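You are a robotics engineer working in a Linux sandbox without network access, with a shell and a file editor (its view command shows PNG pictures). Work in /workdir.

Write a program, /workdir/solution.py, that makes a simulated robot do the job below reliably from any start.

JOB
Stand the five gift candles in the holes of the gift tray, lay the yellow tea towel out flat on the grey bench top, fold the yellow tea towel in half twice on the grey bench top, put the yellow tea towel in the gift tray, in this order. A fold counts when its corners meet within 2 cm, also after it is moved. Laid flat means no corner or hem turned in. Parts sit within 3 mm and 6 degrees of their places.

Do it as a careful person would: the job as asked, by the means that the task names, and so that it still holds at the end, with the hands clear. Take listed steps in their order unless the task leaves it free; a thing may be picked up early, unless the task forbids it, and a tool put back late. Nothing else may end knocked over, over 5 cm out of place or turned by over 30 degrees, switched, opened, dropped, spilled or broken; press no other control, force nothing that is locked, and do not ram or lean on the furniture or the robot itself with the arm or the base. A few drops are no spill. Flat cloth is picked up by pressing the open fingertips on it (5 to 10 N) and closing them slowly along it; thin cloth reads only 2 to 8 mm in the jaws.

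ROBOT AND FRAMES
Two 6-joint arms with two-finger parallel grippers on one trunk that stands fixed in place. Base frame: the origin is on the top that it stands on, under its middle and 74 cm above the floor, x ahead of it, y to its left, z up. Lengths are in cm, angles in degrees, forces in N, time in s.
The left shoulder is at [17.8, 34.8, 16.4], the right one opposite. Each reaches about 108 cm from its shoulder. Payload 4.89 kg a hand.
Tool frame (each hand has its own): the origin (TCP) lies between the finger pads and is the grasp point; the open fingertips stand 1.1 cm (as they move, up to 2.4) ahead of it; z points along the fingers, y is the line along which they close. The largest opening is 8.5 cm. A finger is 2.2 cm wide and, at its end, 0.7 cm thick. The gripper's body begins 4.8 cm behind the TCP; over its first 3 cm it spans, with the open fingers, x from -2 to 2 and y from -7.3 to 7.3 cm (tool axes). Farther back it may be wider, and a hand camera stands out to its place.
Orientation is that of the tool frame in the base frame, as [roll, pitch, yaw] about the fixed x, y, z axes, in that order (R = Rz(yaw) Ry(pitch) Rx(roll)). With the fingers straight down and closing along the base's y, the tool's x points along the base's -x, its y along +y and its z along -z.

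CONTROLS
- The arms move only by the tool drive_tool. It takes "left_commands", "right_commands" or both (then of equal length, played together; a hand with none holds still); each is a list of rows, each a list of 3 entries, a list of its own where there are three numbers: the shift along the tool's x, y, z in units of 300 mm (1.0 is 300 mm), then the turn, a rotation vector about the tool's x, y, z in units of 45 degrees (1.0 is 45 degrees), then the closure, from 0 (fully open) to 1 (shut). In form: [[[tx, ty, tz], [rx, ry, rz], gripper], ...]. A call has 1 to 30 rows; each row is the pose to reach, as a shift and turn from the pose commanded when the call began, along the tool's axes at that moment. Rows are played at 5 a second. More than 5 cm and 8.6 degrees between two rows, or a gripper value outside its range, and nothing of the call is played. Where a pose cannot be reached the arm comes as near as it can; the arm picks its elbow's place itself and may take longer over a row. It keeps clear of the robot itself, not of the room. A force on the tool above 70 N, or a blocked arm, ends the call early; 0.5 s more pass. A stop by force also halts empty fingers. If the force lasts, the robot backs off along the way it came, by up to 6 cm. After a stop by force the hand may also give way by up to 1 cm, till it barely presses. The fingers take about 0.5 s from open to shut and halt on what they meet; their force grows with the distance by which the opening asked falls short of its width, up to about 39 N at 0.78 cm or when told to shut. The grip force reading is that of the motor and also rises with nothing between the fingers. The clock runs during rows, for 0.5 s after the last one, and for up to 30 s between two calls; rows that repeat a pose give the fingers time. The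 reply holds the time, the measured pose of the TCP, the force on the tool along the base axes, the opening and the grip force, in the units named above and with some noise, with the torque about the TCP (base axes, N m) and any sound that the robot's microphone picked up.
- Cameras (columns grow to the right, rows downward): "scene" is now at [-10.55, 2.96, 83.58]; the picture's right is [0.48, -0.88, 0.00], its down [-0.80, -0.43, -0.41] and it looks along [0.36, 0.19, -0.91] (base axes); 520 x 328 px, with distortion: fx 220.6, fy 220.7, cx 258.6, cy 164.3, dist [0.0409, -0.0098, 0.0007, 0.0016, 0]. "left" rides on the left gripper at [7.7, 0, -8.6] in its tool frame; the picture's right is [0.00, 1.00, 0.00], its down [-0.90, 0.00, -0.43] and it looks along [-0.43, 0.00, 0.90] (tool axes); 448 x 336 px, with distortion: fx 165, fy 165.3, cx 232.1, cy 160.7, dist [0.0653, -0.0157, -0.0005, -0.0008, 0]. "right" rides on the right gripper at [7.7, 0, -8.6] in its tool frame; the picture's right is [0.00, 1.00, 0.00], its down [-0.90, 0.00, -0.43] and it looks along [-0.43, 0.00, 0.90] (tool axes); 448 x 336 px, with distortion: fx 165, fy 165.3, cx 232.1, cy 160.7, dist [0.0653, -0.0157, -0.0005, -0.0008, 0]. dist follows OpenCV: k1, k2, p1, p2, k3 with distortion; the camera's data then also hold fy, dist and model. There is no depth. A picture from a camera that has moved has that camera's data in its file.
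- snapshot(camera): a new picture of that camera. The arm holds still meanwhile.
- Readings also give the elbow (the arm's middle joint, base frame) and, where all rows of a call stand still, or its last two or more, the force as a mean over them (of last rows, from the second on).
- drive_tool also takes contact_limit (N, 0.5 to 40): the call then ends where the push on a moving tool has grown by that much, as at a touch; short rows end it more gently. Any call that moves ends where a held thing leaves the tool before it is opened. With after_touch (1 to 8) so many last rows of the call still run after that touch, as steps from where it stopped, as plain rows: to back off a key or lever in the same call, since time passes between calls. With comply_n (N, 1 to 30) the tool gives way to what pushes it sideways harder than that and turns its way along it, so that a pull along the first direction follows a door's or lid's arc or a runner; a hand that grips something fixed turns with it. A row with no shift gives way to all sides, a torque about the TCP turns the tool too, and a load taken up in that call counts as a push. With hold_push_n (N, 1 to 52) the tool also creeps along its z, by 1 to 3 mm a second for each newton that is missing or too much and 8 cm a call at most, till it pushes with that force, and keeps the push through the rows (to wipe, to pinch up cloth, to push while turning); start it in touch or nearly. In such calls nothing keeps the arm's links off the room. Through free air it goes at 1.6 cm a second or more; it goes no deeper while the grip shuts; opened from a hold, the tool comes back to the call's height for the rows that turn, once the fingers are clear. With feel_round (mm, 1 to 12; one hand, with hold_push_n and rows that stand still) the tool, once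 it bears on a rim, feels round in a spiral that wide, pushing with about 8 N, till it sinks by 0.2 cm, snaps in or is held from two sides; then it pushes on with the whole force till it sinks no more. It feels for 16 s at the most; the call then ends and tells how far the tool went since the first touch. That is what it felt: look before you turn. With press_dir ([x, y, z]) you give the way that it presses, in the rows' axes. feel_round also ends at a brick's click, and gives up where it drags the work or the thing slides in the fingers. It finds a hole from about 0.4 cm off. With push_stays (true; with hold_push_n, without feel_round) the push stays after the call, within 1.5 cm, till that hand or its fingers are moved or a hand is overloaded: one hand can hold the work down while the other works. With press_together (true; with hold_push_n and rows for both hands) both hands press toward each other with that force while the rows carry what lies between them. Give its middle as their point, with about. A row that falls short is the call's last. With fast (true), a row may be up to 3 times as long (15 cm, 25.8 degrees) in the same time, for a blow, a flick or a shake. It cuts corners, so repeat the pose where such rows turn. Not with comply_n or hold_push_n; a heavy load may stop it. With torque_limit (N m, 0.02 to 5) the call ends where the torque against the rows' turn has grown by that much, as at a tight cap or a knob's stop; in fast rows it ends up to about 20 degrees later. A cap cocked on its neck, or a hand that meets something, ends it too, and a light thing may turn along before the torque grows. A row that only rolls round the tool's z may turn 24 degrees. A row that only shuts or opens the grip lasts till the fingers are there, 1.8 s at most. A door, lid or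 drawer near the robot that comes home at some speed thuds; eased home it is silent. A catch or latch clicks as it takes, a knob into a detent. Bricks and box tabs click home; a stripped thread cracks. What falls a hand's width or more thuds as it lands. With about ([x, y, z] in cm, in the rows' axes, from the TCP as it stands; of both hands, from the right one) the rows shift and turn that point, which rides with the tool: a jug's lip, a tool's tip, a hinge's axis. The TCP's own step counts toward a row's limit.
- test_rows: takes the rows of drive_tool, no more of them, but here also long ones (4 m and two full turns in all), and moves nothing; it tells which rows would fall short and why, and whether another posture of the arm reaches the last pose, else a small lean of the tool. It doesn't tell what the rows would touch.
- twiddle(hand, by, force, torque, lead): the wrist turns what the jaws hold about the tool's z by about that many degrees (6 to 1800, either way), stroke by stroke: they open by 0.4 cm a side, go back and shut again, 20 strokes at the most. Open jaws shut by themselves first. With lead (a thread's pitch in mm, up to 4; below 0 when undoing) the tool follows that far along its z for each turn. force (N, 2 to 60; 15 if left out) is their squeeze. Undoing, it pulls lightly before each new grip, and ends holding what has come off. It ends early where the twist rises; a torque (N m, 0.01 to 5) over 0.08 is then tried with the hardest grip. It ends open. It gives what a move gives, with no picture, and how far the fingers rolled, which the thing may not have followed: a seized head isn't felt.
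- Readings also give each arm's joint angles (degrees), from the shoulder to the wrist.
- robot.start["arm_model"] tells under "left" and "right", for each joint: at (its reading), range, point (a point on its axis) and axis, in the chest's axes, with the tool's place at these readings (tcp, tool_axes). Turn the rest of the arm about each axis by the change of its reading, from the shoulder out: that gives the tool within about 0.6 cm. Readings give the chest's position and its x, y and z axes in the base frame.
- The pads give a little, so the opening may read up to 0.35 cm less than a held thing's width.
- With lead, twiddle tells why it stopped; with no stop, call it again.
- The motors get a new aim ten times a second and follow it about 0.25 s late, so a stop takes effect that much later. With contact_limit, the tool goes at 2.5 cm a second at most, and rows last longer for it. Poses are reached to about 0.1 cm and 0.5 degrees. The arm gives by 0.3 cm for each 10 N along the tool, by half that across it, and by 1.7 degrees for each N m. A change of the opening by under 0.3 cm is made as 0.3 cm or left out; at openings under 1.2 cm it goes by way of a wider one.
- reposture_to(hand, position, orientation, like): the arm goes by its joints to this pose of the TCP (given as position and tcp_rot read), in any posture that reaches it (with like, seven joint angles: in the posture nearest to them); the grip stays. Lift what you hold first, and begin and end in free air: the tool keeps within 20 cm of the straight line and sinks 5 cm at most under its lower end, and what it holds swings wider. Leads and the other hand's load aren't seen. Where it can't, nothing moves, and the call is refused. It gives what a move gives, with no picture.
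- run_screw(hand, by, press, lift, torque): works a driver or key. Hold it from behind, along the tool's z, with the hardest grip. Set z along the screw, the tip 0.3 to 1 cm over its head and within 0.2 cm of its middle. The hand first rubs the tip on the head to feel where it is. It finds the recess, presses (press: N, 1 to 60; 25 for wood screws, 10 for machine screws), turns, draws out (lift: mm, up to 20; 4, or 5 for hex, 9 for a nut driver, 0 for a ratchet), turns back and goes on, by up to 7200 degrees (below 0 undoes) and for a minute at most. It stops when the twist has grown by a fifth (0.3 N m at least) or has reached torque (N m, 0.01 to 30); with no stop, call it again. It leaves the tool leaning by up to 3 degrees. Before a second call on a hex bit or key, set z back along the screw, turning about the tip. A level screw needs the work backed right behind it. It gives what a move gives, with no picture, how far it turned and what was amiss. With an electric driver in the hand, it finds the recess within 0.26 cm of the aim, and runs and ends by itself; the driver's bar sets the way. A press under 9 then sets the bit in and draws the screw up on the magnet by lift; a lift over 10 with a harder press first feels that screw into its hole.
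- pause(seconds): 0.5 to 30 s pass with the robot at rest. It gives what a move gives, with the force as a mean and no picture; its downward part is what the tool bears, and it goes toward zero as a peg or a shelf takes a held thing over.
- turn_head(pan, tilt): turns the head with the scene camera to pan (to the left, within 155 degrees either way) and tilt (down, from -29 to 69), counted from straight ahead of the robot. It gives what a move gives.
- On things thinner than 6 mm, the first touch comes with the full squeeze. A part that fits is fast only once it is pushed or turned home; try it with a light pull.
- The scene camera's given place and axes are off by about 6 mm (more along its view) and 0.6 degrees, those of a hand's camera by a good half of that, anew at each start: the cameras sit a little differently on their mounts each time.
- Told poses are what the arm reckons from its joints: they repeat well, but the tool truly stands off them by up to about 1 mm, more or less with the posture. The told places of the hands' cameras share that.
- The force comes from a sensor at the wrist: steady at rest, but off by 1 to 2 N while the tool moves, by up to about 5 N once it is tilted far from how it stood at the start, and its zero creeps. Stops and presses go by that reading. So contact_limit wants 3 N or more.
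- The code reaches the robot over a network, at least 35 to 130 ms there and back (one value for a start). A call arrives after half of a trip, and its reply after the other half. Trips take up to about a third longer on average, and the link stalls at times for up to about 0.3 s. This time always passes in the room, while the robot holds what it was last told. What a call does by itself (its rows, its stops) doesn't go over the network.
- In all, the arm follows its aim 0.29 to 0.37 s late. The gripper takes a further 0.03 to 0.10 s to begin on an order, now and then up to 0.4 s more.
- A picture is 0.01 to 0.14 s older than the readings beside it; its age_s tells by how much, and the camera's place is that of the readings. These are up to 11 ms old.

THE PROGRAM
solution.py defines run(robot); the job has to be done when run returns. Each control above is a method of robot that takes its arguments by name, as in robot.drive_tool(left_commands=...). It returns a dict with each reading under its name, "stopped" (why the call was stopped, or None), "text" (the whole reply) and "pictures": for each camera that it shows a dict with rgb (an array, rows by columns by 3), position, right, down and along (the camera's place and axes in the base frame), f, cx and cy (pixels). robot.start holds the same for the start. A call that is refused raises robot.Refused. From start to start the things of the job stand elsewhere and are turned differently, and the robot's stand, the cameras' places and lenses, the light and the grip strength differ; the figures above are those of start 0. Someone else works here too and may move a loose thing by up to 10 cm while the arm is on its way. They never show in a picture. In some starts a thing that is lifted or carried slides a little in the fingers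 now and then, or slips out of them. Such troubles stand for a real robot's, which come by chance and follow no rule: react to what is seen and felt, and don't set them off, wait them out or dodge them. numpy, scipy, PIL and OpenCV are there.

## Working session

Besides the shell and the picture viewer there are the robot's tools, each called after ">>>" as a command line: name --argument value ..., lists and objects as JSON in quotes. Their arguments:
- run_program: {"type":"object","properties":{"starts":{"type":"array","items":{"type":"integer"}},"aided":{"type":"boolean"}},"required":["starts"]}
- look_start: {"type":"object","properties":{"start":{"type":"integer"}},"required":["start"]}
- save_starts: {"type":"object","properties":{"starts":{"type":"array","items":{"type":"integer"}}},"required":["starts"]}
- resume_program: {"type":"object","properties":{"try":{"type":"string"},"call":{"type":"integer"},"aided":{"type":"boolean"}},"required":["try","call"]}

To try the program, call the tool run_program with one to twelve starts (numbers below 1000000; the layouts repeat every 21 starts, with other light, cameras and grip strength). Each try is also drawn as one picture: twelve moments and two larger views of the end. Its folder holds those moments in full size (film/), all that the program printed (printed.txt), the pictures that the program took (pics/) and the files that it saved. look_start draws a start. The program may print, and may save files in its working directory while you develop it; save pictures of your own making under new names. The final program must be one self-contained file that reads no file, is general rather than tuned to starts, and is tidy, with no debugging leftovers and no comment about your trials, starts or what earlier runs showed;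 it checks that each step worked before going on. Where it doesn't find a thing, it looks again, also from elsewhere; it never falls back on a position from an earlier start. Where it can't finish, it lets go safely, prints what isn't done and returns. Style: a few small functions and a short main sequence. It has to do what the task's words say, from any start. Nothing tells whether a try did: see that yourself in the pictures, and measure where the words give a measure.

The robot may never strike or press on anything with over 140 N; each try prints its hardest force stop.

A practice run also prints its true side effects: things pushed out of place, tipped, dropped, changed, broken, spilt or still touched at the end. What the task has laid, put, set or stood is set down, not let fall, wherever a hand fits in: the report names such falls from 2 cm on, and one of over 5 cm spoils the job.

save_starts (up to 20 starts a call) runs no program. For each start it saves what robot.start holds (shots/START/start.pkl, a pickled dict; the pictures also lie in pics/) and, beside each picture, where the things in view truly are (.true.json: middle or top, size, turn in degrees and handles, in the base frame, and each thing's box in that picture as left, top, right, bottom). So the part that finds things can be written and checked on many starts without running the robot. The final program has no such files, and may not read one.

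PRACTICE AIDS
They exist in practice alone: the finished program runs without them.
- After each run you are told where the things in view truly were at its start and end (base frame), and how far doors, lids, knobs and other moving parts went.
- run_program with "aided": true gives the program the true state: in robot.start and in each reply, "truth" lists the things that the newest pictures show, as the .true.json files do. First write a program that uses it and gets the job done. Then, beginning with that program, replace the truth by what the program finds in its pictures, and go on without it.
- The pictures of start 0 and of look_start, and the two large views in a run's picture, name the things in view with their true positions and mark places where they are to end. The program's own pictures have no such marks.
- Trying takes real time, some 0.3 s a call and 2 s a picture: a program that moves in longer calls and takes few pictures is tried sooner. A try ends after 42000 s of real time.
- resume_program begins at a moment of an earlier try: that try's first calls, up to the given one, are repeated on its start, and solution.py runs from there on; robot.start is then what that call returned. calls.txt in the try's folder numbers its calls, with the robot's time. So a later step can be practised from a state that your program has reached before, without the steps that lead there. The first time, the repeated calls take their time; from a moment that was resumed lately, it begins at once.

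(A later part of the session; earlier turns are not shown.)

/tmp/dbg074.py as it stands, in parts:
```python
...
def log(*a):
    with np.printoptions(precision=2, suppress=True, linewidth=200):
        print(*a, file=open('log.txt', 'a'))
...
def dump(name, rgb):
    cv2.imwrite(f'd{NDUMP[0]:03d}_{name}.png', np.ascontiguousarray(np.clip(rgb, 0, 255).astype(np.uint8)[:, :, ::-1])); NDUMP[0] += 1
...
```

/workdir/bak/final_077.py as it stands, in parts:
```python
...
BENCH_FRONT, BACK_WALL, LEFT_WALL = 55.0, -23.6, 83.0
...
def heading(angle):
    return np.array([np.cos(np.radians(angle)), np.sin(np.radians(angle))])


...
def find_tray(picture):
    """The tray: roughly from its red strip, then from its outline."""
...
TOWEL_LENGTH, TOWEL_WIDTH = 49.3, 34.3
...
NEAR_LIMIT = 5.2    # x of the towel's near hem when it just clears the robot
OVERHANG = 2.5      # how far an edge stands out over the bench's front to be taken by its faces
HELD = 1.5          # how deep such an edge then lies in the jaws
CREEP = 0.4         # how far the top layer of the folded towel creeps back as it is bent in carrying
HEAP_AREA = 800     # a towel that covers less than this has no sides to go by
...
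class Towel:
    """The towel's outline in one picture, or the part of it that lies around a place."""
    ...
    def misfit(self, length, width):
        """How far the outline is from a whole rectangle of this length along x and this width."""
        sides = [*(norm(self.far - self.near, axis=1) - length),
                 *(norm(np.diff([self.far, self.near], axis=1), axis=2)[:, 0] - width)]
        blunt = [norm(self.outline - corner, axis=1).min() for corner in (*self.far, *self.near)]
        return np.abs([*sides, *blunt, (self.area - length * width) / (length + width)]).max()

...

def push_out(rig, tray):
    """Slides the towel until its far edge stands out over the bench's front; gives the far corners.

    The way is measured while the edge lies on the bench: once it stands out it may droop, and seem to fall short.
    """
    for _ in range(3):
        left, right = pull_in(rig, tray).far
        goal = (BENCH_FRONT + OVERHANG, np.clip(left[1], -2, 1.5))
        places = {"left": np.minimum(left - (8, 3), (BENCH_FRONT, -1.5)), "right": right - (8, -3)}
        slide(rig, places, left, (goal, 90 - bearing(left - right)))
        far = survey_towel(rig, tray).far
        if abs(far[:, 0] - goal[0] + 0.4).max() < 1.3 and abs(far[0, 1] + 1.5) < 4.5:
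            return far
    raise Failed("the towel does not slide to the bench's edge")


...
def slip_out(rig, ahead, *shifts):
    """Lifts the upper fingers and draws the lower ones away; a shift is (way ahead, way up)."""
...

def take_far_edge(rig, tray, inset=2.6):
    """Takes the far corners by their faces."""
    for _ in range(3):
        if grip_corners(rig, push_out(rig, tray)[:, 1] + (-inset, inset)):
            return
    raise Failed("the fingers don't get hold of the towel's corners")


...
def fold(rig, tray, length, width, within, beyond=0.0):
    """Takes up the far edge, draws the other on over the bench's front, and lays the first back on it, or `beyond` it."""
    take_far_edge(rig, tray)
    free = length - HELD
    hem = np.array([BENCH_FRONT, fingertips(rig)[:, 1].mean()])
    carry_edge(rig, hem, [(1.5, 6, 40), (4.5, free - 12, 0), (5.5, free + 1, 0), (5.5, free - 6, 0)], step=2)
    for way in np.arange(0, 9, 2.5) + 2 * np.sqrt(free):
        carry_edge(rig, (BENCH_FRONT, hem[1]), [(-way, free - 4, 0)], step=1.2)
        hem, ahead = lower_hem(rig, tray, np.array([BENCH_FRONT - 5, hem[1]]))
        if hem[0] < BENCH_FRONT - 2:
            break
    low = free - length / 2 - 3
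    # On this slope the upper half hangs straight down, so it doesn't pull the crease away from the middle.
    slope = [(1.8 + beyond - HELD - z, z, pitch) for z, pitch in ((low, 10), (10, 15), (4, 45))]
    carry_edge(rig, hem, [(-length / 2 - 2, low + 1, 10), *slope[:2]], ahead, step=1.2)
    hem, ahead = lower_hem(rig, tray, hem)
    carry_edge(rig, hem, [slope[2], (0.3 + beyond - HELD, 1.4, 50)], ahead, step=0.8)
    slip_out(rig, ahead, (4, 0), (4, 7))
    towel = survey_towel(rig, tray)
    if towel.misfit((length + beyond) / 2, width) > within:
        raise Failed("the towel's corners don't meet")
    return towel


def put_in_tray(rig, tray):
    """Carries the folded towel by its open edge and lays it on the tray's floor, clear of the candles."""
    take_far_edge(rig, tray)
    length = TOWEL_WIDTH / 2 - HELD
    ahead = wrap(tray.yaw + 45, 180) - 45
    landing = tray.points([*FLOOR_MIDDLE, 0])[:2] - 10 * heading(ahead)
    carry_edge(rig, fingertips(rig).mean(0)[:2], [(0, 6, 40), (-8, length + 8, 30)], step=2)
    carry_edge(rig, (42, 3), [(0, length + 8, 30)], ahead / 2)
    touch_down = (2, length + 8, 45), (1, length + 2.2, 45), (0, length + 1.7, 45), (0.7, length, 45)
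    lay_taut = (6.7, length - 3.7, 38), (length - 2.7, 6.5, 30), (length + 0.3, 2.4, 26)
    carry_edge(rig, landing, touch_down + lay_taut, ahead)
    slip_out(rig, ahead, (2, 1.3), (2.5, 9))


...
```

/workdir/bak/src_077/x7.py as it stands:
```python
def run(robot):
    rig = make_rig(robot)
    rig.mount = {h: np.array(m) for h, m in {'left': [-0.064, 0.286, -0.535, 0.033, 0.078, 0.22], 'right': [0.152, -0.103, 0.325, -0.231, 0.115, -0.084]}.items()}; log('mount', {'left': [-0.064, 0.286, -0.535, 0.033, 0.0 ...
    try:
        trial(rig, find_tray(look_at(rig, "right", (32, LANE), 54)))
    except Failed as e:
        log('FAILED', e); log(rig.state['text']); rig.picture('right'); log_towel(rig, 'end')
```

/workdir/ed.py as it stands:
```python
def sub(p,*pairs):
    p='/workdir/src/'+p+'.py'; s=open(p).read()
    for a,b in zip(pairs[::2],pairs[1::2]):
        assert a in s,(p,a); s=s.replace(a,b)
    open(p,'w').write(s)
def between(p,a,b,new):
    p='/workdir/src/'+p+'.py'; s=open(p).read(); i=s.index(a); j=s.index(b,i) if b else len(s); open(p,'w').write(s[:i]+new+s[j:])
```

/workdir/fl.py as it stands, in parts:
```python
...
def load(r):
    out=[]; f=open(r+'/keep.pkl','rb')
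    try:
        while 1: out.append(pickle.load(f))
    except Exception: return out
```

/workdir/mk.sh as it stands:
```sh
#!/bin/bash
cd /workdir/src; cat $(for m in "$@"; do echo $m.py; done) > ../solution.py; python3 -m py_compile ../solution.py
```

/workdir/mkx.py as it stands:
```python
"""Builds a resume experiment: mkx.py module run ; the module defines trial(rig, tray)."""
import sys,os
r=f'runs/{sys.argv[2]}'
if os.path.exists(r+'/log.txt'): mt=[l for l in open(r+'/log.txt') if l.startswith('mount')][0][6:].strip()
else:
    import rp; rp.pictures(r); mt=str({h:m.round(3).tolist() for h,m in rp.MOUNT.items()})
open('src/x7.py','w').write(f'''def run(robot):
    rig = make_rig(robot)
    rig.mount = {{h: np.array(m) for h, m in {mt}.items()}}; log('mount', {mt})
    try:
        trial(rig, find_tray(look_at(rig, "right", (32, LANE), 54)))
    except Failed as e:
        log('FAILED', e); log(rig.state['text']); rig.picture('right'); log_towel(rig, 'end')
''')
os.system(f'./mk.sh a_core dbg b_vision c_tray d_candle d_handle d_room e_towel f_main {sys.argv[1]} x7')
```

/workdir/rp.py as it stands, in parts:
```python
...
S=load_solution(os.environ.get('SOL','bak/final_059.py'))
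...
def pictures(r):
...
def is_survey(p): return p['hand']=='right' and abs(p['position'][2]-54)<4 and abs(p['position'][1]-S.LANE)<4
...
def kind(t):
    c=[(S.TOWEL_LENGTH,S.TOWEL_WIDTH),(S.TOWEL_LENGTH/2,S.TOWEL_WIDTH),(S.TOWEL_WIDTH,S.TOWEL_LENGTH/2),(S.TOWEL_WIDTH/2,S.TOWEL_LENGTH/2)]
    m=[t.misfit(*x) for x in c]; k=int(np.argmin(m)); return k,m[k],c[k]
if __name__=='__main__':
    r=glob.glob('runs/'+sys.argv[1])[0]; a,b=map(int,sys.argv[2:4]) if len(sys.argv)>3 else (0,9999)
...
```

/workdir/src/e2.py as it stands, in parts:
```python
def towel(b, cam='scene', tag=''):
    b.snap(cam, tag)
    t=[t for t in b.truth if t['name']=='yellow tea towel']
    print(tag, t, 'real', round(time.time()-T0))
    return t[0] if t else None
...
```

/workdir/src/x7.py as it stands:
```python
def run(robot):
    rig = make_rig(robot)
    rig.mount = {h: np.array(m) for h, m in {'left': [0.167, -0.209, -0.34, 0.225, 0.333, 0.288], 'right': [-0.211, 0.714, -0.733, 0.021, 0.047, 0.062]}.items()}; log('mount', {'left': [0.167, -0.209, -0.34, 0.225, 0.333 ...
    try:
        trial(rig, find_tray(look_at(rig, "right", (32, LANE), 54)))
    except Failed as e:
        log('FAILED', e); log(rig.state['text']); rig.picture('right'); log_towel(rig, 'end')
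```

View /workdir/v/a.png

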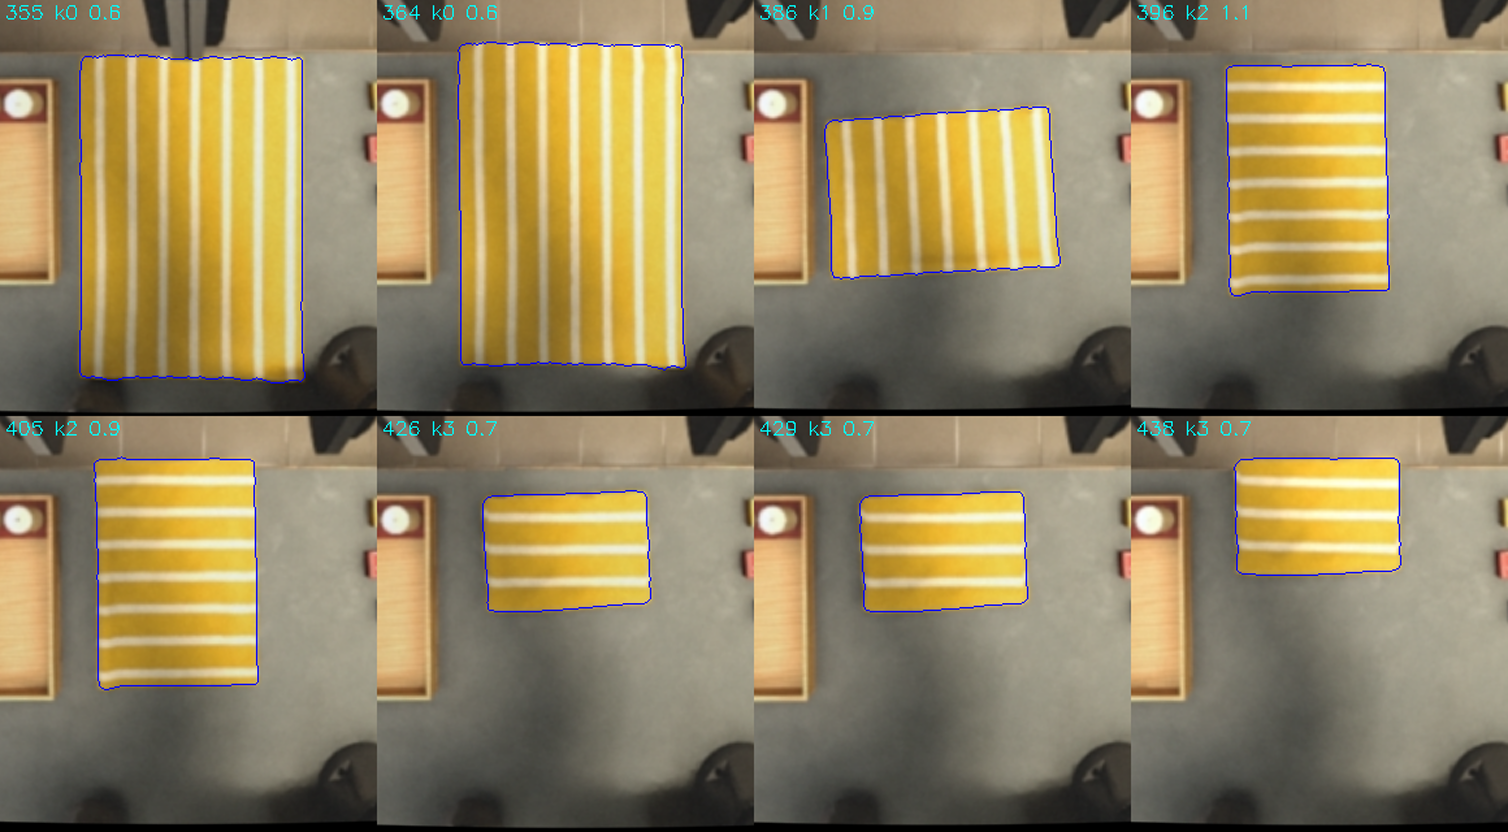

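```bash
cd /workdir; ls m*.py; cat > feat.py <<'EOF'
import sys,glob,numpy as np,pickle,itertools
from rp import *
from multiprocessing import Pool
D={}
for f,run in (('m59.py','059'),('m67.py','067'),('m68.py','068'),('m77.py','077')):
    src=open(f).read(); ns={}
    exec(src[:src.index(']])}')+4],ns); D.update({f'{run}_start{k}':v for k,v in ns['D'].items()})
def one(r):
    allp=pictures('runs/'+r)
    ps=[p for p in allp if is_survey(p)][-9:]; T=[]
    for p in ps:
        t=S.Towel(p,S.find_tray(p)); T.append((p,t,*kind(t)))
    i=max(k for k,x in enumerate(T) if x[2]==1 and x[3]<3)
    j=min(k for k,x in enumerate(T) if k>i and x[2]==3)
    out={}
    for name,k in (('flat',i-2),('flatout',i-1),('half',i),('turned',j-2),('halfout',j-1),('quarter',j),('out',len(T)-1)):
        t=T[k][1]; out[name]=dict(far=t.far,near=t.near,skew=t.skew,area=t.area,outline=t.outline,call=T[k][0]['call'],pic={a:b for a,b in T[k][0].items() if a!='layers'})
    return r,out,D[r]
if __name__=='__main__':
    R=Pool(2).map(one,[r for r in D if os.path.exists('runs/'+r)]); pickle.dump(R,open('feat.pkl','wb')); print(len(R))
EOF
SOL=bak/final_077.py python3 feat.py
```

```text
m59.py
m67.py
m68.py
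m77.py
mkr.py
mkset.py
mkx.py
mont.py
47
```

```bash
cd /workdir; cat > f2.py <<'EOF'
import pickle,numpy as np,itertools
from numpy.linalg import norm
R=pickle.load(open('feat.pkl','rb'))
H=lambda a:np.array([np.cos(np.radians(a)),np.sin(np.radians(a))])
rows=[]
for r,o,((x,y,a),cs,co) in R:
    co=np.array(co); ahead=(a+45)%180-45; u=H(ahead); v=np.array([u[1],-u[0]])
    if (np.median(co,0)[:2]-(x,y))@u<0: u=-u
    if (np.median(co,0)[:2]-(x,y))@v<0: v=-v
    sp=max(norm(p-q) for p,q in itertools.combinations(co,2))
    c=co[np.argsort(co[:,2],kind='stable')]
    du=(c[2:,:2].mean(0)-c[:2,:2].mean(0))@u; dv=(c[2:,:2].mean(0)-c[:2,:2].mean(0))@v
    def sq(t):
        U,V=H(t['skew']),H(t['skew']+90)
        return [(t['near'][0]-t['near'][1])@U,(t['far'][0]-t['far'][1])@U,(t['far'][0]-t['near'][0])@V,(t['far'][1]-t['near'][1])@V]
    q=o['quarter']; L=norm(q['far']-q['near'],axis=1)-17.15; W=[norm(q['far'][0]-q['far'][1])-24.65,norm(q['near'][0]-q['near'][1])-24.65]
    rows.append((sp,r,du,dv,sq(q),L,W,(q['area']-17.15*24.65)/41.8,sq(o['half']),o['halfout']['far'][:,0]-57.5))
f=lambda a:' '.join('%4.1f'%x for x in a)
for sp,r,du,dv,s,L,W,A,sh,ho in sorted(rows,key=lambda x:x[0]):
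    print(r[:3],r[-3:],'%5.2f'%sp,'du dv',f([du,dv]),'| sq',f(s),'| L',f(L),'W',f(W),'A %.2f'%A,'| half',f(sh),'| out',f(ho))
EOF
python3 f2.py
```

```text
059 210  0.64 du dv -0.2 -0.3 | sq -0.1 -0.0 -0.3  0.2 | L  0.3  0.3 W  0.2  0.6 A 0.42 | half  0.1  0.1 -0.1  0.1 | out  0.1  0.1
067 255  0.66 du dv -0.1 -0.3 | sq  0.1  0.0 -0.3  0.3 | L  0.5  0.6 W -0.0  0.6 A 0.49 | half -0.1  0.1 -0.3  0.2 | out -0.1 -0.1
067 262  0.68 du dv -0.3 -0.2 | sq  0.0 -0.1 -0.2  0.2 | L  0.2  0.3 W  0.2  0.6 A 0.41 | half -0.1  0.1 -0.3  0.3 | out  0.1 -0.1
077 306  0.71 du dv -0.3 -0.2 | sq -0.1 -0.1 -0.3  0.2 | L  0.5  0.5 W -0.0  0.5 A 0.49 | half -0.5 -0.3 -0.4  0.6 | out  0.1 -0.1
067 256  0.73 du dv -0.4 -0.3 | sq -0.1  0.1 -0.3  0.3 | L  0.5  0.3 W -0.0  0.6 A 0.42 | half -0.4  0.2 -0.4  0.3 | out  0.1 -0.1
059 203  0.75 du dv -0.2 -0.2 | sq -0.2 -0.0 -0.3  0.2 | L  0.6  0.5 W  0.1  0.6 A 0.50 | half -0.1  0.0 -0.2  0.4 | out -0.1 -0.1
059 202  0.78 du dv  0.0 -0.5 | sq -0.0  0.0 -0.3  0.3 | L  0.3  0.3 W -0.0  0.6 A 0.35 | half -0.3  0.1 -0.3  0.3 | out  0.1 -0.1
077 298  0.81 du dv  0.1 -0.3 | sq  0.0  0.0 -0.2  0.4 | L  0.5  0.5 W -0.1  0.6 A 0.48 | half -0.1  0.1 -0.1  0.1 | out  0.1 -0.1
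059 200  0.81 du dv -0.2  0.2 | sq -0.0 -0.1 -0.1  0.3 | L  0.4  0.5 W -0.2  0.3 A 0.43 | half -0.2  0.4 -0.3  0.4 | out -0.1 -0.3
059 208  0.81 du dv  0.1 -0.2 | sq  0.1  0.1 -0.5  0.3 | L  0.3  0.3 W -0.2  0.6 A 0.39 | half -0.1 -0.1 -0.5  0.1 | out  0.1  0.1
068 268  0.87 du dv -0.0 -0.4 | sq -0.0 -0.1 -0.3  0.3 | L  0.3  0.4 W -0.2  0.4 A 0.38 | half -0.2 -0.1 -0.4  0.3 | out  0.1 -0.1
068 273  0.87 du dv -0.3 -0.0 | sq -0.2 -0.5 -0.1  0.7 | L  0.3  0.7 W -0.3  0.5 A 0.33 | half -0.1  0.3 -0.4  0.3 | out  0.1  0.3
077 303  0.87 du dv -0.3 -0.2 | sq -0.3 -0.2 -0.2  0.5 | L  0.5  0.5 W -0.0  0.7 A 0.51 | half  0.1 -0.1 -0.5  0.1 | out -0.1 -0.0
059 207  0.91 du dv -0.0 -0.4 | sq -0.0  0.2 -0.4  0.2 | L  0.5  0.3 W -0.0  0.6 A 0.42 | half -0.2 -0.3 -0.4  0.4 | out  0.1 -0.1
067 258  0.95 du dv -0.5 -0.1 | sq -0.7 -0.5  0.2  0.6 | L  0.4  0.3 W -0.1  0.4 A 0.32 | half -0.1  0.1 -0.1  0.3 | out  0.1  0.1
077 301  0.97 du dv  0.3 -0.5 | sq -0.1  0.1 -0.3  0.4 | L  0.7  0.5 W  0.1  0.7 A 0.51 | half  0.0  0.0 -0.5 -0.1 | out  0.1  0.1
059 204  0.98 du dv -0.6 -0.4 | sq -0.3 -0.3 -0.2  0.4 | L  0.3  0.3 W -0.0  0.5 A 0.35 | half  0.1 -0.1 -0.4  0.1 | out -0.1 -0.1
067 257  0.99 du dv -0.3 -0.3 | sq -0.4 -0.4 -0.1  0.1 | L  0.3  0.3 W  0.3  0.5 A 0.37 | half -0.4 -0.4 -0.2  0.2 | out  0.1 -0.3
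077 300  0.99 du dv  0.2 -0.5 | sq -0.2 -0.1 -0.3  0.3 | L  0.5  0.5 W  0.0  0.6 A 0.52 | half  0.1  0.1 -0.5  0.0 | out  0.1 -0.1
068 264  1.03 du dv -0.6  0.2 | sq -0.2 -0.1 -0.2  0.3 | L  0.3  0.1 W  0.1  0.6 A 0.39 | half  0.0  0.2 -0.3  0.0 | out  0.1 -0.1
077 297  1.05 du dv -0.4 -0.1 | sq -0.5 -0.4 -0.1  0.2 | L  0.5  0.5 W -0.0  0.3 A 0.50 | half -0.2  0.6 -0.1  0.4 | out -0.1  0.2
077 302  1.05 du dv -0.2  0.1 | sq -0.3 -0.3  0.1  0.1 | L  0.5  0.5 W  0.2  0.2 A 0.50 | half -0.2 -0.2 -0.4  0.6 | out  0.1  0.1
067 263  1.06 du dv -0.2 -0.1 | sq -0.0  0.0 -0.4  0.2 | L  0.3  0.2 W  0.0  0.5 A 0.40 | half  0.3  0.1 -0.5  0.2 | out  0.1 -0.1
077 299  1.07 du dv -0.2  0.3 | sq -0.2 -0.0 -0.3  0.3 | L  0.5  0.3 W  0.2  0.8 A 0.52 | half -0.1 -0.2 -0.3  0.2 | out -0.1 -0.1
068 271  1.08 du dv -0.5 -0.0 | sq -0.4 -0.3 -0.0  0.3 | L  0.3  0.3 W -0.0  0.4 A 0.45 | half -0.2 -0.3  0.1  0.5 | out  0.1 -0.1
059 201  1.08 du dv  0.3 -0.6 | sq  0.1  0.3 -0.5  0.1 | L  0.5  0.3 W -0.0  0.5 A 0.46 | half  0.1 -0.1 -0.6  0.2 | out -0.1 -0.1
077 304  1.10 du dv  0.4 -0.5 | sq -0.1 -0.0 -0.3  0.5 | L  0.5  0.5 W -0.2  0.6 A 0.48 | half  0.1  0.3 -0.3  0.3 | out  0.1  0.1
067 259  1.12 du dv -0.0 -0.8 | sq  0.3  0.1 -0.4  0.0 | L  0.5  0.7 W  0.2  0.6 A 0.53 | half  0.2  0.2 -0.5 -0.1 | out  0.1  0.1
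059 205  1.12 du dv -0.2 -0.6 | sq -0.2 -0.6  0.1  0.0 | L  0.3  0.7 W  0.3  0.3 A 0.54 | half -0.2 -0.3 -0.2  0.3 | out  0.1 -0.1
068 274  1.17 du dv -0.4  0.3 | sq -0.6 -0.1 -0.1  0.3 | L  0.5  0.1 W  0.1  0.5 A 0.44 | half -0.4 -0.0 -0.2  0.5 | out -0.1  0.1
068 265  1.18 du dv -0.6 -0.4 | sq -0.3 -0.5  0.0  0.2 | L  0.3  0.5 W  0.2  0.4 A 0.37 | half  0.1  0.3 -0.5  0.2 | out -0.1 -0.3
067 261  1.27 du dv -0.6 -0.0 | sq -0.7 -0.5  0.1  0.2 | L  0.5  0.3 W  0.2  0.3 A 0.42 | half -0.1  0.3 -0.4  0.4 | out  0.1 -0.1
068 267  1.30 du dv -0.7  0.0 | sq -0.6 -0.4 -0.1  0.3 | L  0.5  0.3 W -0.0  0.4 A 0.37 | half -0.1 -0.1 -0.3  0.3 | out -0.1 -0.1
068 272  1.36 du dv -0.6 -0.1 | sq -0.6 -0.6  0.0  0.3 | L  0.5  0.5 W  0.2  0.5 A 0.49 | half -0.5  0.1 -0.1  0.5 | out -0.1 -0.1
067 212  1.42 du dv -0.5  0.1 | sq -0.7 -0.3  0.0  0.4 | L  0.5  0.1 W  0.1  0.6 A 0.36 | half -0.4 -0.2 -0.2  0.2 | out -0.1 -0.1
067 260  1.62 du dv -0.6  0.2 | sq -0.6 -0.4  0.2  0.4 | L  0.4  0.3 W  0.1  0.4 A 0.44 | half -0.6 -0.4  0.3  0.3 | out  0.1  0.1
059 209  1.69 du dv -1.0  0.2 | sq -1.0 -0.7  0.2  0.5 | L  0.4  0.1 W  0.1  0.4 A 0.35 | half -0.4 -0.6  0.0  0.2 | out -0.1 -0.1
067 254  1.71 du dv  0.1 -0.4 | sq -0.1  0.0 -0.4 -0.0 | L  0.6  0.5 W  0.2  0.6 A 0.57 | half  0.0 -0.1 -0.6 -0.2 | out  0.1 -0.1
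059 211  1.75 du dv -0.8  0.3 | sq -0.7 -0.5  0.2  0.5 | L  0.5  0.3 W  0.2  0.5 A 0.44 | half -0.0 -0.1 -0.1  0.4 | out -0.1 -0.5
059 206  1.75 du dv -0.1  0.2 | sq  0.1 -0.0 -0.7  0.1 | L  0.2  0.3 W -0.1  0.7 A 0.40 | half  0.8 -0.8 -0.1  0.4 | out -0.1  0.3
068 266  1.96 du dv -0.8  0.3 | sq  0.0 -0.0  0.1  0.1 | L  0.1  0.1 W  0.2  0.1 A 0.27 | half  0.0  0.0 -0.3  0.5 | out  0.1  0.1
068 270  2.00 du dv -1.0  0.4 | sq -0.7 -0.4  0.2  0.4 | L  0.4  0.0 W  0.3  0.5 A 0.39 | half  0.3  0.1 -0.3  0.3 | out -0.1  0.2
077 305  2.04 du dv -0.9  1.0 | sq -1.2 -0.8  0.8  0.6 | L  0.7  0.3 W  0.6  0.4 A 0.67 | half -0.0 -0.4 -0.1  0.4 | out -0.1 -0.1
067 220  2.20 du dv -0.1 -1.0 | sq -0.5 -0.7 -0.1  0.1 | L  0.2  0.5 W  0.6  0.8 A 0.60 | half  0.3  0.1 -0.5  0.1 | out -0.3  0.1
068 269  2.22 du dv -1.1 -0.1 | sq -1.1 -0.7  0.3  0.5 | L  0.5  0.0 W  0.2  0.4 A 0.37 | half -0.4 -0.6  0.1  0.3 | out -0.1 -0.1
077 296 16.80 du dv -5.4 -6.5 | sq -0.1 -0.2 -0.3  0.5 | L  0.6  0.7 W -0.1  0.7 A 0.56 | half -0.1 -0.3 -0.5 -0.1 | out -0.1 -0.1
077 307 21.53 du dv -7.0 -8.5 | sq  0.2  0.0 -0.6 -0.0 | L  0.5  0.7 W  0.0  0.6 A 0.56 | half  0.3  0.2 -0.7 -0.1 | out  0.1  0.3
```

```bash
cd /workdir; cat > f3.py <<'EOF'
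exec(open('f2.py').read().split("f=lambda")[0])
f=lambda a:' '.join('%4.1f'%x for x in a)
O={r:o for r,o,_ in R}
def sq(t):
    U,V=H(t['skew']),H(t['skew']+90)
    return [(t['near'][0]-t['near'][1])@U,(t['far'][0]-t['far'][1])@U,(t['far'][0]-t['near'][0])@V,(t['far'][1]-t['near'][1])@V]
def L(t): return norm(t['far']-t['near'],axis=1)
X=[]
for sp,r,du,dv,s,_,W,A,sh,ho in sorted(rows,key=lambda x:x[4][0]):
    o=O[r]
    print(r[-3:],'%5.2f'%sp,'q',f(s[:2]),'| flat',f(sq(o['flatout'])),'| half',f(sh),'| turned',f(sq(o['turned'])),'| out',f(sq(o['halfout'])),'L',f(L(o['halfout'])-34.3),'| qout',f(sq(o['out'])[:2]))
EOF
python3 f3.py
```

```text
305  2.04 q -1.2 -0.8 | flat  0.8  0.4  0.1  0.1 | half -0.0 -0.4 -0.1  0.4 | turned -0.5  0.3 -0.0  0.2 | out -0.4  0.2  0.2  0.2 L  0.9  0.3 | qout -1.0 -0.6
269  2.22 q -1.1 -0.7 | flat -0.3 -0.3 -0.2 -0.0 | half -0.4 -0.6  0.1  0.3 | turned -0.5  0.1  0.4  0.1 | out -0.4  0.2  0.3  0.1 L  0.9  0.3 | qout -1.0 -0.4
209  1.69 q -1.0 -0.7 | flat  0.1  1.5 -0.2  0.4 | half -0.4 -0.6  0.0  0.2 | turned -0.1  0.1  0.1  0.7 | out -0.3  0.1  0.3  0.9 L  0.7  0.3 | qout -0.8 -0.7
211  1.75 q -0.7 -0.5 | flat  0.5  0.1 -0.5  0.5 | half -0.0 -0.1 -0.1  0.4 | turned -0.6  0.2  0.1 -0.2 | out -0.6  0.4 -0.1  0.1 L  1.1  0.1 | qout -0.8 -0.6
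212  1.42 q -0.7 -0.3 | flat -0.3  0.9 -0.1 -0.1 | half -0.4 -0.2 -0.2  0.2 | turned -0.1  0.1 -0.1  0.1 | out -0.2  0.0 -0.0  0.2 L  0.5  0.3 | qout -0.4 -0.6
270  2.00 q -0.7 -0.4 | flat -0.0  0.2  0.1  0.3 | half  0.3  0.1 -0.3  0.3 | turned -0.0  0.4 -0.3 -0.2 | out -0.1  0.2 -0.3 -0.3 L  0.9  0.5 | qout -0.8 -0.4
261  1.27 q -0.7 -0.5 | flat  0.2  1.4 -0.1  0.1 | half -0.1  0.3 -0.4  0.4 | turned -0.2  0.2  0.2  0.2 | out -0.2  0.4  0.1  0.3 L  0.7  0.1 | qout -0.5 -0.5
258  0.95 q -0.7 -0.5 | flat -0.2  0.8  0.1  0.3 | half -0.1  0.1 -0.1  0.3 | turned -0.1  0.3 -0.0 -0.2 | out -0.2  0.2 -0.1 -0.3 L  0.9  0.5 | qout -0.7 -0.5
267  1.30 q -0.6 -0.4 | flat  0.1  0.7 -0.2  0.2 | half -0.1 -0.1 -0.3  0.3 | turned  0.0  0.2 -0.1  0.0 | out -0.1  0.1 -0.1  0.1 L  0.5  0.3 | qout -0.7 -0.5
260  1.62 q -0.6 -0.4 | flat  0.3 -0.3  0.1  0.3 | half -0.6 -0.4  0.3  0.3 | turned -0.2 -0.0  0.3  0.3 | out -0.2 -0.1  0.2  0.4 L  0.5  0.5 | qout -0.7 -0.5
272  1.36 q -0.6 -0.6 | flat  0.1  0.1 -0.1  0.5 | half -0.5  0.1 -0.1  0.5 | turned -0.4  0.2  0.3  0.1 | out -0.4  0.0  0.2  0.4 L  0.7  0.3 | qout -0.5 -0.6
274  1.17 q -0.6 -0.1 | flat  0.0 -0.7  0.4  0.6 | half -0.4 -0.0 -0.2  0.5 | turned -0.0  0.2  0.3  0.5 | out -0.1 -0.1  0.2  0.4 L  0.5  0.5 | qout -0.3 -0.1
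220  2.20 q -0.5 -0.7 | flat  0.4  0.8 -0.1  0.3 | half  0.3  0.1 -0.5  0.1 | turned  0.1 -0.5  0.1 -0.0 | out -0.2 -0.8 -0.0  0.5 L  0.5  1.1 | qout -0.6 -0.9
297  1.05 q -0.5 -0.4 | flat  0.3 -0.4  0.1  0.4 | half -0.2  0.6 -0.1  0.4 | turned -0.2  0.4  0.1  0.0 | out -0.3  0.2 -0.0  0.1 L  0.9  0.4 | qout -0.6 -0.6
257  0.99 q -0.4 -0.4 | flat  0.1 -0.1  0.0  0.4 | half -0.4 -0.4 -0.2  0.2 | turned  0.2 -0.0  0.2  0.4 | out -0.1  0.3  0.2  0.6 L  0.7  0.3 | qout -0.2 -0.2
271  1.08 q -0.4 -0.3 | flat -0.5  0.3  0.1  0.3 | half -0.2 -0.3  0.1  0.5 | turned -0.2 -0.2  0.3  0.1 | out -0.2  0.2  0.2  0.2 L  0.7  0.3 | qout -0.4 -0.4
302  1.05 q -0.3 -0.3 | flat  0.2  0.4 -0.0 -0.3 | half -0.2 -0.2 -0.4  0.6 | turned -0.5  0.5 -0.3 -0.3 | out -0.6  0.4 -0.2 -0.1 L  1.3  0.3 | qout -0.4 -0.2
204  0.98 q -0.3 -0.3 | flat  0.2  0.4 -0.0 -0.0 | half  0.1 -0.1 -0.4  0.1 | turned  0.1  0.3  0.1  0.1 | out -0.0  0.2 -0.1  0.2 L  0.5  0.3 | qout -0.0 -0.2
265  1.18 q -0.3 -0.5 | flat  0.4  0.5  0.1 -0.1 | half  0.1  0.3 -0.5  0.2 | turned -0.3 -0.1  0.1  0.1 | out -0.4  0.0  0.0  0.1 L  0.7  0.3 | qout -0.4 -0.4
303  0.87 q -0.3 -0.2 | flat  0.2  0.6 -0.2 -0.0 | half  0.1 -0.1 -0.5  0.1 | turned  0.1  0.4  0.1  0.3 | out  0.2  0.4 -0.2  0.3 L  0.5  0.3 | qout -0.3 -0.5
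264  1.03 q -0.2 -0.1 | flat -0.2 -0.2  0.3  0.1 | half  0.0  0.2 -0.3  0.0 | turned -0.2  0.1 -0.0 -0.2 | out -0.3  0.3 -0.1 -0.1 L  0.9  0.3 | qout -0.3  0.1
299  1.07 q -0.2 -0.0 | flat  0.1 -1.2  0.4 -0.2 | half -0.1 -0.2 -0.3  0.2 | turned  0.1  0.3 -0.1  0.2 | out -0.2  0.2 -0.1  0.1 L  0.9  0.5 | qout -0.4 -0.0
205  1.12 q -0.2 -0.6 | flat  0.4 -0.4 -0.4  1.0 | half -0.2 -0.3 -0.2  0.3 | turned -0.1  0.1  0.1  0.3 | out -0.3  0.1 -0.1  0.1 L  0.7  0.3 | qout -0.2 -0.6
203  0.75 q -0.2 -0.0 | flat -0.1 -1.3 -0.0  0.2 | half -0.1  0.0 -0.2  0.4 | turned -0.1 -0.3  0.0  0.2 | out -0.3 -0.3 -0.1  0.1 L  0.3  0.3 | qout -0.3 -0.1
300  0.99 q -0.2 -0.1 | flat -0.4  0.0 -0.4  0.2 | half  0.1  0.1 -0.5  0.0 | turned  0.1  0.3 -0.2 -0.2 | out  0.2  0.4 -0.1  0.1 L  0.7  0.5 | qout -0.1 -0.1
273  0.87 q -0.2 -0.5 | flat  0.1 -0.1  0.0 -0.2 | half -0.1  0.3 -0.4  0.3 | turned -0.3  0.3 -0.3 -0.4 | out -0.3  0.0 -0.4 -0.2 L  1.1  0.7 | qout -0.3 -0.9
256  0.73 q -0.1  0.1 | flat  0.4  0.4 -0.1  0.1 | half -0.4  0.2 -0.4  0.3 | turned -0.1  0.3  0.0 -0.2 | out -0.2  0.4 -0.1  0.1 L  0.9  0.3 | qout -0.1  0.1
254  1.71 q -0.1  0.0 | flat  0.3 -0.3 -0.2  0.4 | half  0.0 -0.1 -0.6 -0.2 | turned  0.2  0.2 -0.2 -0.0 | out  0.4  0.2 -0.3  0.1 L  0.5  0.7 | qout -0.0  0.1
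306  0.71 q -0.1 -0.1 | flat  0.4 -1.2  0.1  0.4 | half -0.5 -0.3 -0.4  0.6 | turned -0.4  0.3  0.0  0.2 | out -0.4  0.2  0.0  0.2 L  1.1  0.5 | qout -0.1  0.1
296 16.80 q -0.1 -0.2 | flat  0.5 -0.1 -0.1  0.5 | half -0.1 -0.3 -0.5 -0.1 | turned -0.0  0.2 -0.1  0.3 | out -0.1  0.1 -0.0  0.0 L  0.5  0.3 | qout  0.0 -0.0
304  1.10 q -0.1 -0.0 | flat  0.9  1.0 -0.2 -0.1 | half  0.1  0.3 -0.3  0.3 | turned  0.0  0.2  0.0 -0.2 | out -0.1  0.1 -0.1  0.1 L  0.9  0.7 | qout -0.1  0.1
210  0.64 q -0.1 -0.0 | flat  0.4  0.2 -0.1  0.1 | half  0.1  0.1 -0.1  0.1 | turned  0.2  0.2 -0.1 -0.1 | out -0.0  0.2 -0.3 -0.0 L  0.7  0.5 | qout -0.0 -0.0
301  0.97 q -0.1  0.1 | flat  0.3  0.7 -0.2  0.2 | half  0.0  0.0 -0.5 -0.1 | turned  0.2  0.4 -0.3 -0.3 | out  0.2  0.2 -0.5  0.3 L  0.7  0.7 | qout -0.1 -0.1
263  1.06 q -0.0  0.0 | flat  0.6 -0.0  0.5 -0.5 | half  0.3  0.1 -0.5  0.2 | turned -0.0  0.2 -0.2 -0.2 | out -0.2  0.2 -0.2 -0.2 L  0.9  0.5 | qout  0.1  0.3
268  0.87 q -0.0 -0.1 | flat  0.4 -1.0 -0.0  0.0 | half -0.2 -0.1 -0.4  0.3 | turned  0.1  0.3 -0.2 -0.0 | out  0.0  0.4 -0.3  0.1 L  0.9  0.5 | qout  0.1  0.2
200  0.81 q -0.0 -0.1 | flat  0.1  0.1  0.3 -0.5 | half -0.2  0.4 -0.3  0.4 | turned -0.1  0.3 -0.2 -0.2 | out -0.3  0.3 -0.2 -0.1 L  0.9  0.3 | qout  0.1  0.1
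207  0.91 q -0.0  0.2 | flat  0.7 -0.3 -0.0  0.2 | half -0.2 -0.3 -0.4  0.4 | turned -0.4  0.2 -0.1 -0.4 | out -0.3  0.3 -0.1 -0.2 L  0.9  0.3 | qout -0.0 -0.0
202  0.78 q -0.0  0.0 | flat  0.6  1.0  0.0  0.0 | half -0.3  0.1 -0.3  0.3 | turned -0.2  0.6 -0.1 -0.1 | out -0.3  0.5 -0.1  0.1 L  1.1  0.3 | qout -0.1 -0.3
266  1.96 q  0.0 -0.0 | flat  0.3 -0.1  0.3  0.1 | half  0.0  0.0 -0.3  0.5 | turned -0.3  0.1 -0.3 -0.1 | out -0.4  0.2 -0.1 -0.4 L  1.1  0.5 | qout  0.0 -0.1
262  0.68 q  0.0 -0.1 | flat  0.5  1.3 -0.1  0.2 | half -0.1  0.1 -0.3  0.3 | turned -0.1  0.3 -0.0 -0.2 | out -0.2  0.4 -0.2 -0.2 L  1.1  0.5 | qout  0.0  0.0
298  0.81 q  0.0  0.0 | flat  0.2  1.2  0.0  0.1 | half -0.1  0.1 -0.1  0.1 | turned  0.3  0.1 -0.0 -0.0 | out  0.2  0.2 -0.2  0.0 L  0.5  0.5 | qout -0.2  0.0
206  1.75 q  0.1 -0.0 | flat  0.7 -0.3 -0.0 -0.2 | half  0.8 -0.8 -0.1  0.4 | turned -0.3  0.5 -1.1  0.4 | out -0.3  0.1 -0.9  0.3 L  1.1  0.7 | qout  0.1 -0.6
208  0.81 q  0.1  0.1 | flat -0.3  0.3 -0.2 -0.0 | half -0.1 -0.1 -0.5  0.1 | turned  0.3  0.5 -0.1  0.0 | out  0.1  0.4 -0.3  0.1 L  0.7  0.5 | qout -0.2  0.0
201  1.08 q  0.1  0.3 | flat  0.1 -0.1 -0.1  0.1 | half  0.1 -0.1 -0.6  0.2 | turned  0.1  0.3 -0.3 -0.0 | out  0.0  0.3 -0.4  0.0 L  0.7  0.5 | qout -0.0  0.2
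255  0.66 q  0.1  0.0 | flat  0.1  0.7  0.0  0.3 | half -0.1  0.1 -0.3  0.2 | turned -0.2  0.2 -0.1 -0.1 | out -0.3  0.1 -0.2  0.2 L  0.9  0.5 | qout  0.1  0.1
307 21.53 q  0.2  0.0 | flat  0.5  0.7 -0.2  0.2 | half  0.3  0.2 -0.7 -0.1 | turned  0.2  0.4 -0.4 -0.4 | out  0.2  0.2 -0.6 -0.3 L  0.9  0.9 | qout  0.1  0.1
259  1.12 q  0.3  0.1 | flat  0.4  1.2 -0.2 -0.0 | half  0.2  0.2 -0.5 -0.1 | turned  0.3  0.1 -0.4 -0.2 | out  0.2  0.0 -0.6 -0.0 L  0.5  0.7 | qout  0.3  0.1
```

```bash
cd /workdir; cat > e1.py <<'EOF'
from ed import *
sub('e_towel','''OVERHANG = 2.5      # how far an edge stands out over the bench's front to be taken by its faces
HELD = 1.5          # how deep such an edge then lies in the jaws
''','''HELD = 1.5          # how deep an edge lies in the jaws; it is slid 1 cm more than this over the bench's front
STACK_HELD = 2.5    # the same for all four layers, of which a hidden one may fall short
''')
sub('e_towel','def push_out(rig, tray):','def push_out(rig, tray, overhang):')
sub('e_towel','goal = (BENCH_FRONT + OVERHANG,','goal = (BENCH_FRONT + overhang,')
sub('e_towel','def take_far_edge(rig, tray, inset=2.6):','def take_far_edge(rig, tray, held=HELD, inset=2.6):')
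sub('e_towel','push_out(rig, tray)[:, 1]','push_out(rig, tray, held + 1)[:, 1]')
sub('e_towel','''    take_far_edge(rig, tray)
    length = TOWEL_WIDTH / 2 - HELD
''','''    take_far_edge(rig, tray, STACK_HELD)
    length = TOWEL_WIDTH / 2 - STACK_HELD
''')
sub('e_towel','slip_out(rig, ahead, (2, 1.3), (2.5, 9))','slip_out(rig, ahead, (3, 1.3), (3.5, 9))')
sub('e_towel','''    if towel.misfit((length + beyond) / 2, width) > within:
''','''    crease_askew = abs(np.subtract(*towel.near) @ heading(towel.skew))
    log("askew", round(crease_askew, 2))  # dbg
    if max(towel.misfit((length + beyond) / 2, width), 1.25 * crease_askew) > within:
''')
EOF
PYTHONPATH=/workdir python3 e1.py; SOL=bak/final_077.py python3 mkx.py y3 077_start307
```

```text
(no output)
```

>>> resume_program --try "077_start307" --call 356 --aided true

```text
start 307: the program ran to its end; ended at 966 s after 35 calls; force stops 0; side effects: none; picture: runs/079_start307/film.png
truly, at the start (base frame, cm): gift tray middle [33.1, 18.2, 1.5], turned 107.0 degrees; gift candle middle [50.0, 41.5, 3.5], turned -55.0 degrees; gift candle middle [41.6, 52.8, 1.9], turned 1.0 degrees; gift candle middle [35.5, 44.2, 3.5], turned 90.0 degrees; gift candle middle [28.7, 44.2, 3.5], turned 90.0 degrees; yellow tea towel middle [35.2, -13.9, 1.9], its own corners [[23.8, -19.1, 0.1], [30.4, -12.2, 0.1], [30.7, -6.3, 0.1], [53.3, -19.6, 0.1]], 26% lying open; grey bench top top [15.7, -10.4, 0.0], turned -90.0 degrees; gift tray top [34.0, 15.4, 0.5], turned 107.0 degrees; candle board middle [35.5, 44.2, 0.5], turned 90.0 degrees; tealight pack middle [49.2, -46.8, 1.0], turned 93.0 degrees; birthday candle pack middle [41.4, -46.8, 0.9], turned 93.0 degrees
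truly, at the end (base frame, cm): gift tray middle [36.1, 20.0, 1.5], turned 90.0 degrees; gift candle middle [42.2, 31.5, 3.1], turned -156.0 degrees; gift candle middle [29.8, 31.5, 3.1], turned -37.0 degrees; gift candle middle [48.4, 31.5, 3.1], turned 45.0 degrees; gift candle middle [36.0, 31.5, 3.1], turned 2.0 degrees; gift candle middle [23.6, 31.5, 3.1], turned -10.0 degrees; yellow tea towel middle [36.1, 17.5, 0.9], its own corners [[24.1, 9.0, 0.9], [24.7, 8.7, 0.9], [25.0, 8.9, 1.5], [24.1, 9.7, 0.7]], 26% lying open; grey bench top top [15.7, -10.4, 0.0], turned -90.0 degrees; gift tray top [36.1, 17.1, 0.5], turned 90.0 degrees; tealight pack middle [49.2, -46.8, 1.0], turned 93.0 degrees; birthday candle pack middle [41.4, -46.8, 0.9], turned 93.0 degrees; green mailer right inner wall middle [39.5, -58.6, 0.2], turned to 0.0 degrees (shut 90.0, open 0.0); green mailer right wall top middle [39.5, -62.1, 0.2], turned to 0.0 degrees (shut 90.0, open 0.0); matchbox middle [33.8, -46.8, 0.8], turned 93.0 degrees; green mailer right front ear middle [48.6, -66.7, 0.2], turned to -0.0 degrees (shut 90.0, open 0.0); green mailer right outer wall middle [39.5, -65.7, 0.2], turned to -0.0 degrees (shut 90.0, open 0.0)
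truly, parts that move: green mailer right inner wall turns from 90 (shut) to 0 (open) degrees: 0 at the start, 0 to 0 on the way, 0 at the end; green mailer right wall top turns from 90 (shut) to 0 (open) degrees: 0 at the start, 0 to 0 on the way, 0 at the end; green mailer right outer wall turns from 90 (shut) to 0 (open) degrees: -0 at the start, -0 to -0 on the way, -0 at the end; green mailer right front ear turns from 90 (shut) to 0 (open) degrees: -0 at the start, -0 to -0 on the way, -0 at the end; green mailer right back ear turns from 90 (shut) to 0 (open) degrees: 0 at the start, 0 to 0 on the way, 0 at the end; green mailer right lid wing turns from 90 (shut) to 0 (open) degrees: 0 at the start, 0 to 0 on the way, 0 at the end
```

```bash
cd /workdir; grep -v '^   \. ' runs/079_start307/log.txt
```

```text
mount {'left': [0.167, -0.209, -0.34, 0.225, 0.333, 0.288], 'right': [-0.211, 0.714, -0.733, 0.021, 0.047, 0.062]}
  contrast 0.73
tray [36.2  19.93] 90.0
  contrast 0.69
# survey call 5 t 894.0 real 5 [[50.7, -26.5, 0.5], [51.5, -25.9, 0.4], [51.5, -25.7, 0.7], [50.0, -26.2, 0.2]] 0.27 1.8
  area 446 [52.46 -1.83] [ 51.53 -26.46] [34.66 -0.77] [ 33.93 -26.15]
  contrast 0.73
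# survey call 14 t 918.0 real 52 [[57.6, -26.6, 0.2], [58.4, -26.0, 0.1], [58.4, -25.6, 0.8], [56.9, -26.3, 0.1]] 0.26 1.8
  area 438 [58.4  -1.99] [ 58.42 -26.56] [40.79 -1.6 ] [ 41.01 -26.61]
# low call 17 t 928.2 real 63 [[57.5, -26.5, 1.4], [58.2, -25.9, 1.8], [58.0, -25.6, 2.3], [56.8, -26.2, 1.0]] 0.25 2.5
# shut call 20 t 933.6 real 83 [[57.2, -26.2, 2.4], [57.9, -25.5, 2.9], [57.8, -25.3, 3.1], [56.5, -26.1, 1.9]] 0.25 3.1
widths [0.43, 0.43]
# carry call 23 t 940.9 real 129 [[34.3, -6.1, 24.2], [35.0, -5.8, 24.9], [35.2, -5.5, 25.0], [34.1, -5.8, 23.4]] 0.08 25.0
depth [] [1.9 2.6 2.7 1. ]
# carry call 26 t 950.8 real 191 [[24.4, 11.0, 4.0], [25.2, 10.8, 4.6], [25.5, 10.9, 4.8], [24.4, 11.3, 3.2]] 0.24 4.8
depth [] [1.9 2.5 2.6 1. ]
# slip_out call 28 t 952.4 real 201 [[24.5, 11.3, 4.5], [25.5, 11.1, 5.2], [25.9, 12.0, 5.6], [24.5, 11.5, 3.6]] 0.24 5.6
# slip_out call 30 t 954.0 real 208 [[24.1, 9.0, 0.9], [24.7, 8.7, 0.9], [25.0, 8.9, 1.5], [24.1, 9.7, 0.7]] 0.26 2.2
# slip_out call 32 t 956.5 real 210 [[24.1, 9.0, 0.9], [24.7, 8.7, 0.9], [25.0, 8.9, 1.5], [24.1, 9.7, 0.7]] 0.26 2.2
  contrast 0.68
STAGE fold 35 [0.7 0.7 0.7 1.1 1.2 1.4] 2.2 [36.1, 17.5, 0.9]
excess [-0.51  0.58] [ -8.45 -12.88] [ 8.38 12.54]
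```

```bash
cd /workdir; grep '^   \. 2[4-9]\|^   \. 3[01]' runs/079_start307/log.txt; grep -n "FLOOR_HALF\b.*=\|FLOOR_MIDDLE.*=\|TRAY_HALF.*=" src/*.py | head; cat > e1.py <<'EOF'
from ed import *
sub('e_towel','lay_taut = (6.7, length - 3.7, 38), (length - 2.7, 6.5, 30), (length + 0.3, 2.4, 26)','lay_taut = (6.7, length - 3.7, 38), (length - 2.7, 6.5, 35), (length + 0.3, 2.4, 35)')
EOF
PYTHONPATH=/workdir python3 e1.py; SOL=bak/final_077.py python3 mkx.py y3 077_start307
```

```text
   . 24 t=948.0 left [  45.88   21.2    14.34    0.09  -40.9  -180.17] F [-1.7, -1.6, 1.7] w 0.43 14.2
   . 24 t=948.0 right [ 26.66  21.13  14.07  -0.24 -40.6   -0.03] F [-1.5, -0.8, -2.1] w 0.43 17.7
   . 25 t=950.8 left [  45.75   11.02    4.63    0.09  -26.1  -180.25] F [-1.1, -1.1, 1.2] w 0.43 14.6
   . 25 t=950.8 right [ 26.66  10.86   4.53  -0.09 -25.7    0.02] F [-1.3, -0.1, 0.8] w 0.43 18.2
   . 27 t=952.4 left [  45.76   12.4     5.17    0.05  -26.1  -180.12] F [-0.9, -1.8, 1.2] w 3.01 0.1
   . 27 t=952.4 right [ 26.62  12.29   5.02  -0.09 -25.7    0.02] F [-0.9, -1.9, -1.4] w 3.01 0.0
   . 29 t=954.0 left [  45.8     9.39    6.52    0.23  -26.1  -179.72] F [-1.1, -1.4, 1.3] w 3.01 0.1
   . 29 t=954.0 right [ 26.71   9.29   6.45   0.23 -25.7   -0.17] F [-0.6, 0.4, -1.6] w 3.01 0.0
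   . 31 t=956.5 left [  45.72    8.97   14.19   -0.09  -26.   -180.2 ] F [-1.3, -1.4, 0.9] w 3.01 0.0
   . 31 t=956.5 right [ 26.63   8.75  14.09  -0.05 -25.8   -0.1 ] F [-1.4, -1.4, -1.1] w 3.01 0.1
src/c_tray.py:5:TRAY_HALF, TRAY_HEIGHT, TRAY_FLOOR = np.array([15.0, 16.0]), 3.0, 0.5
src/c_tray.py:6:FLOOR_MIDDLE, FLOOR_HALF = np.array([-2.9, 0.0]), np.array([11.5, 15.4])
src/c_tray.py:33:        return norm(np.maximum(abs(self.local(points)) - TRAY_HALF, 0), axis=-1)
```

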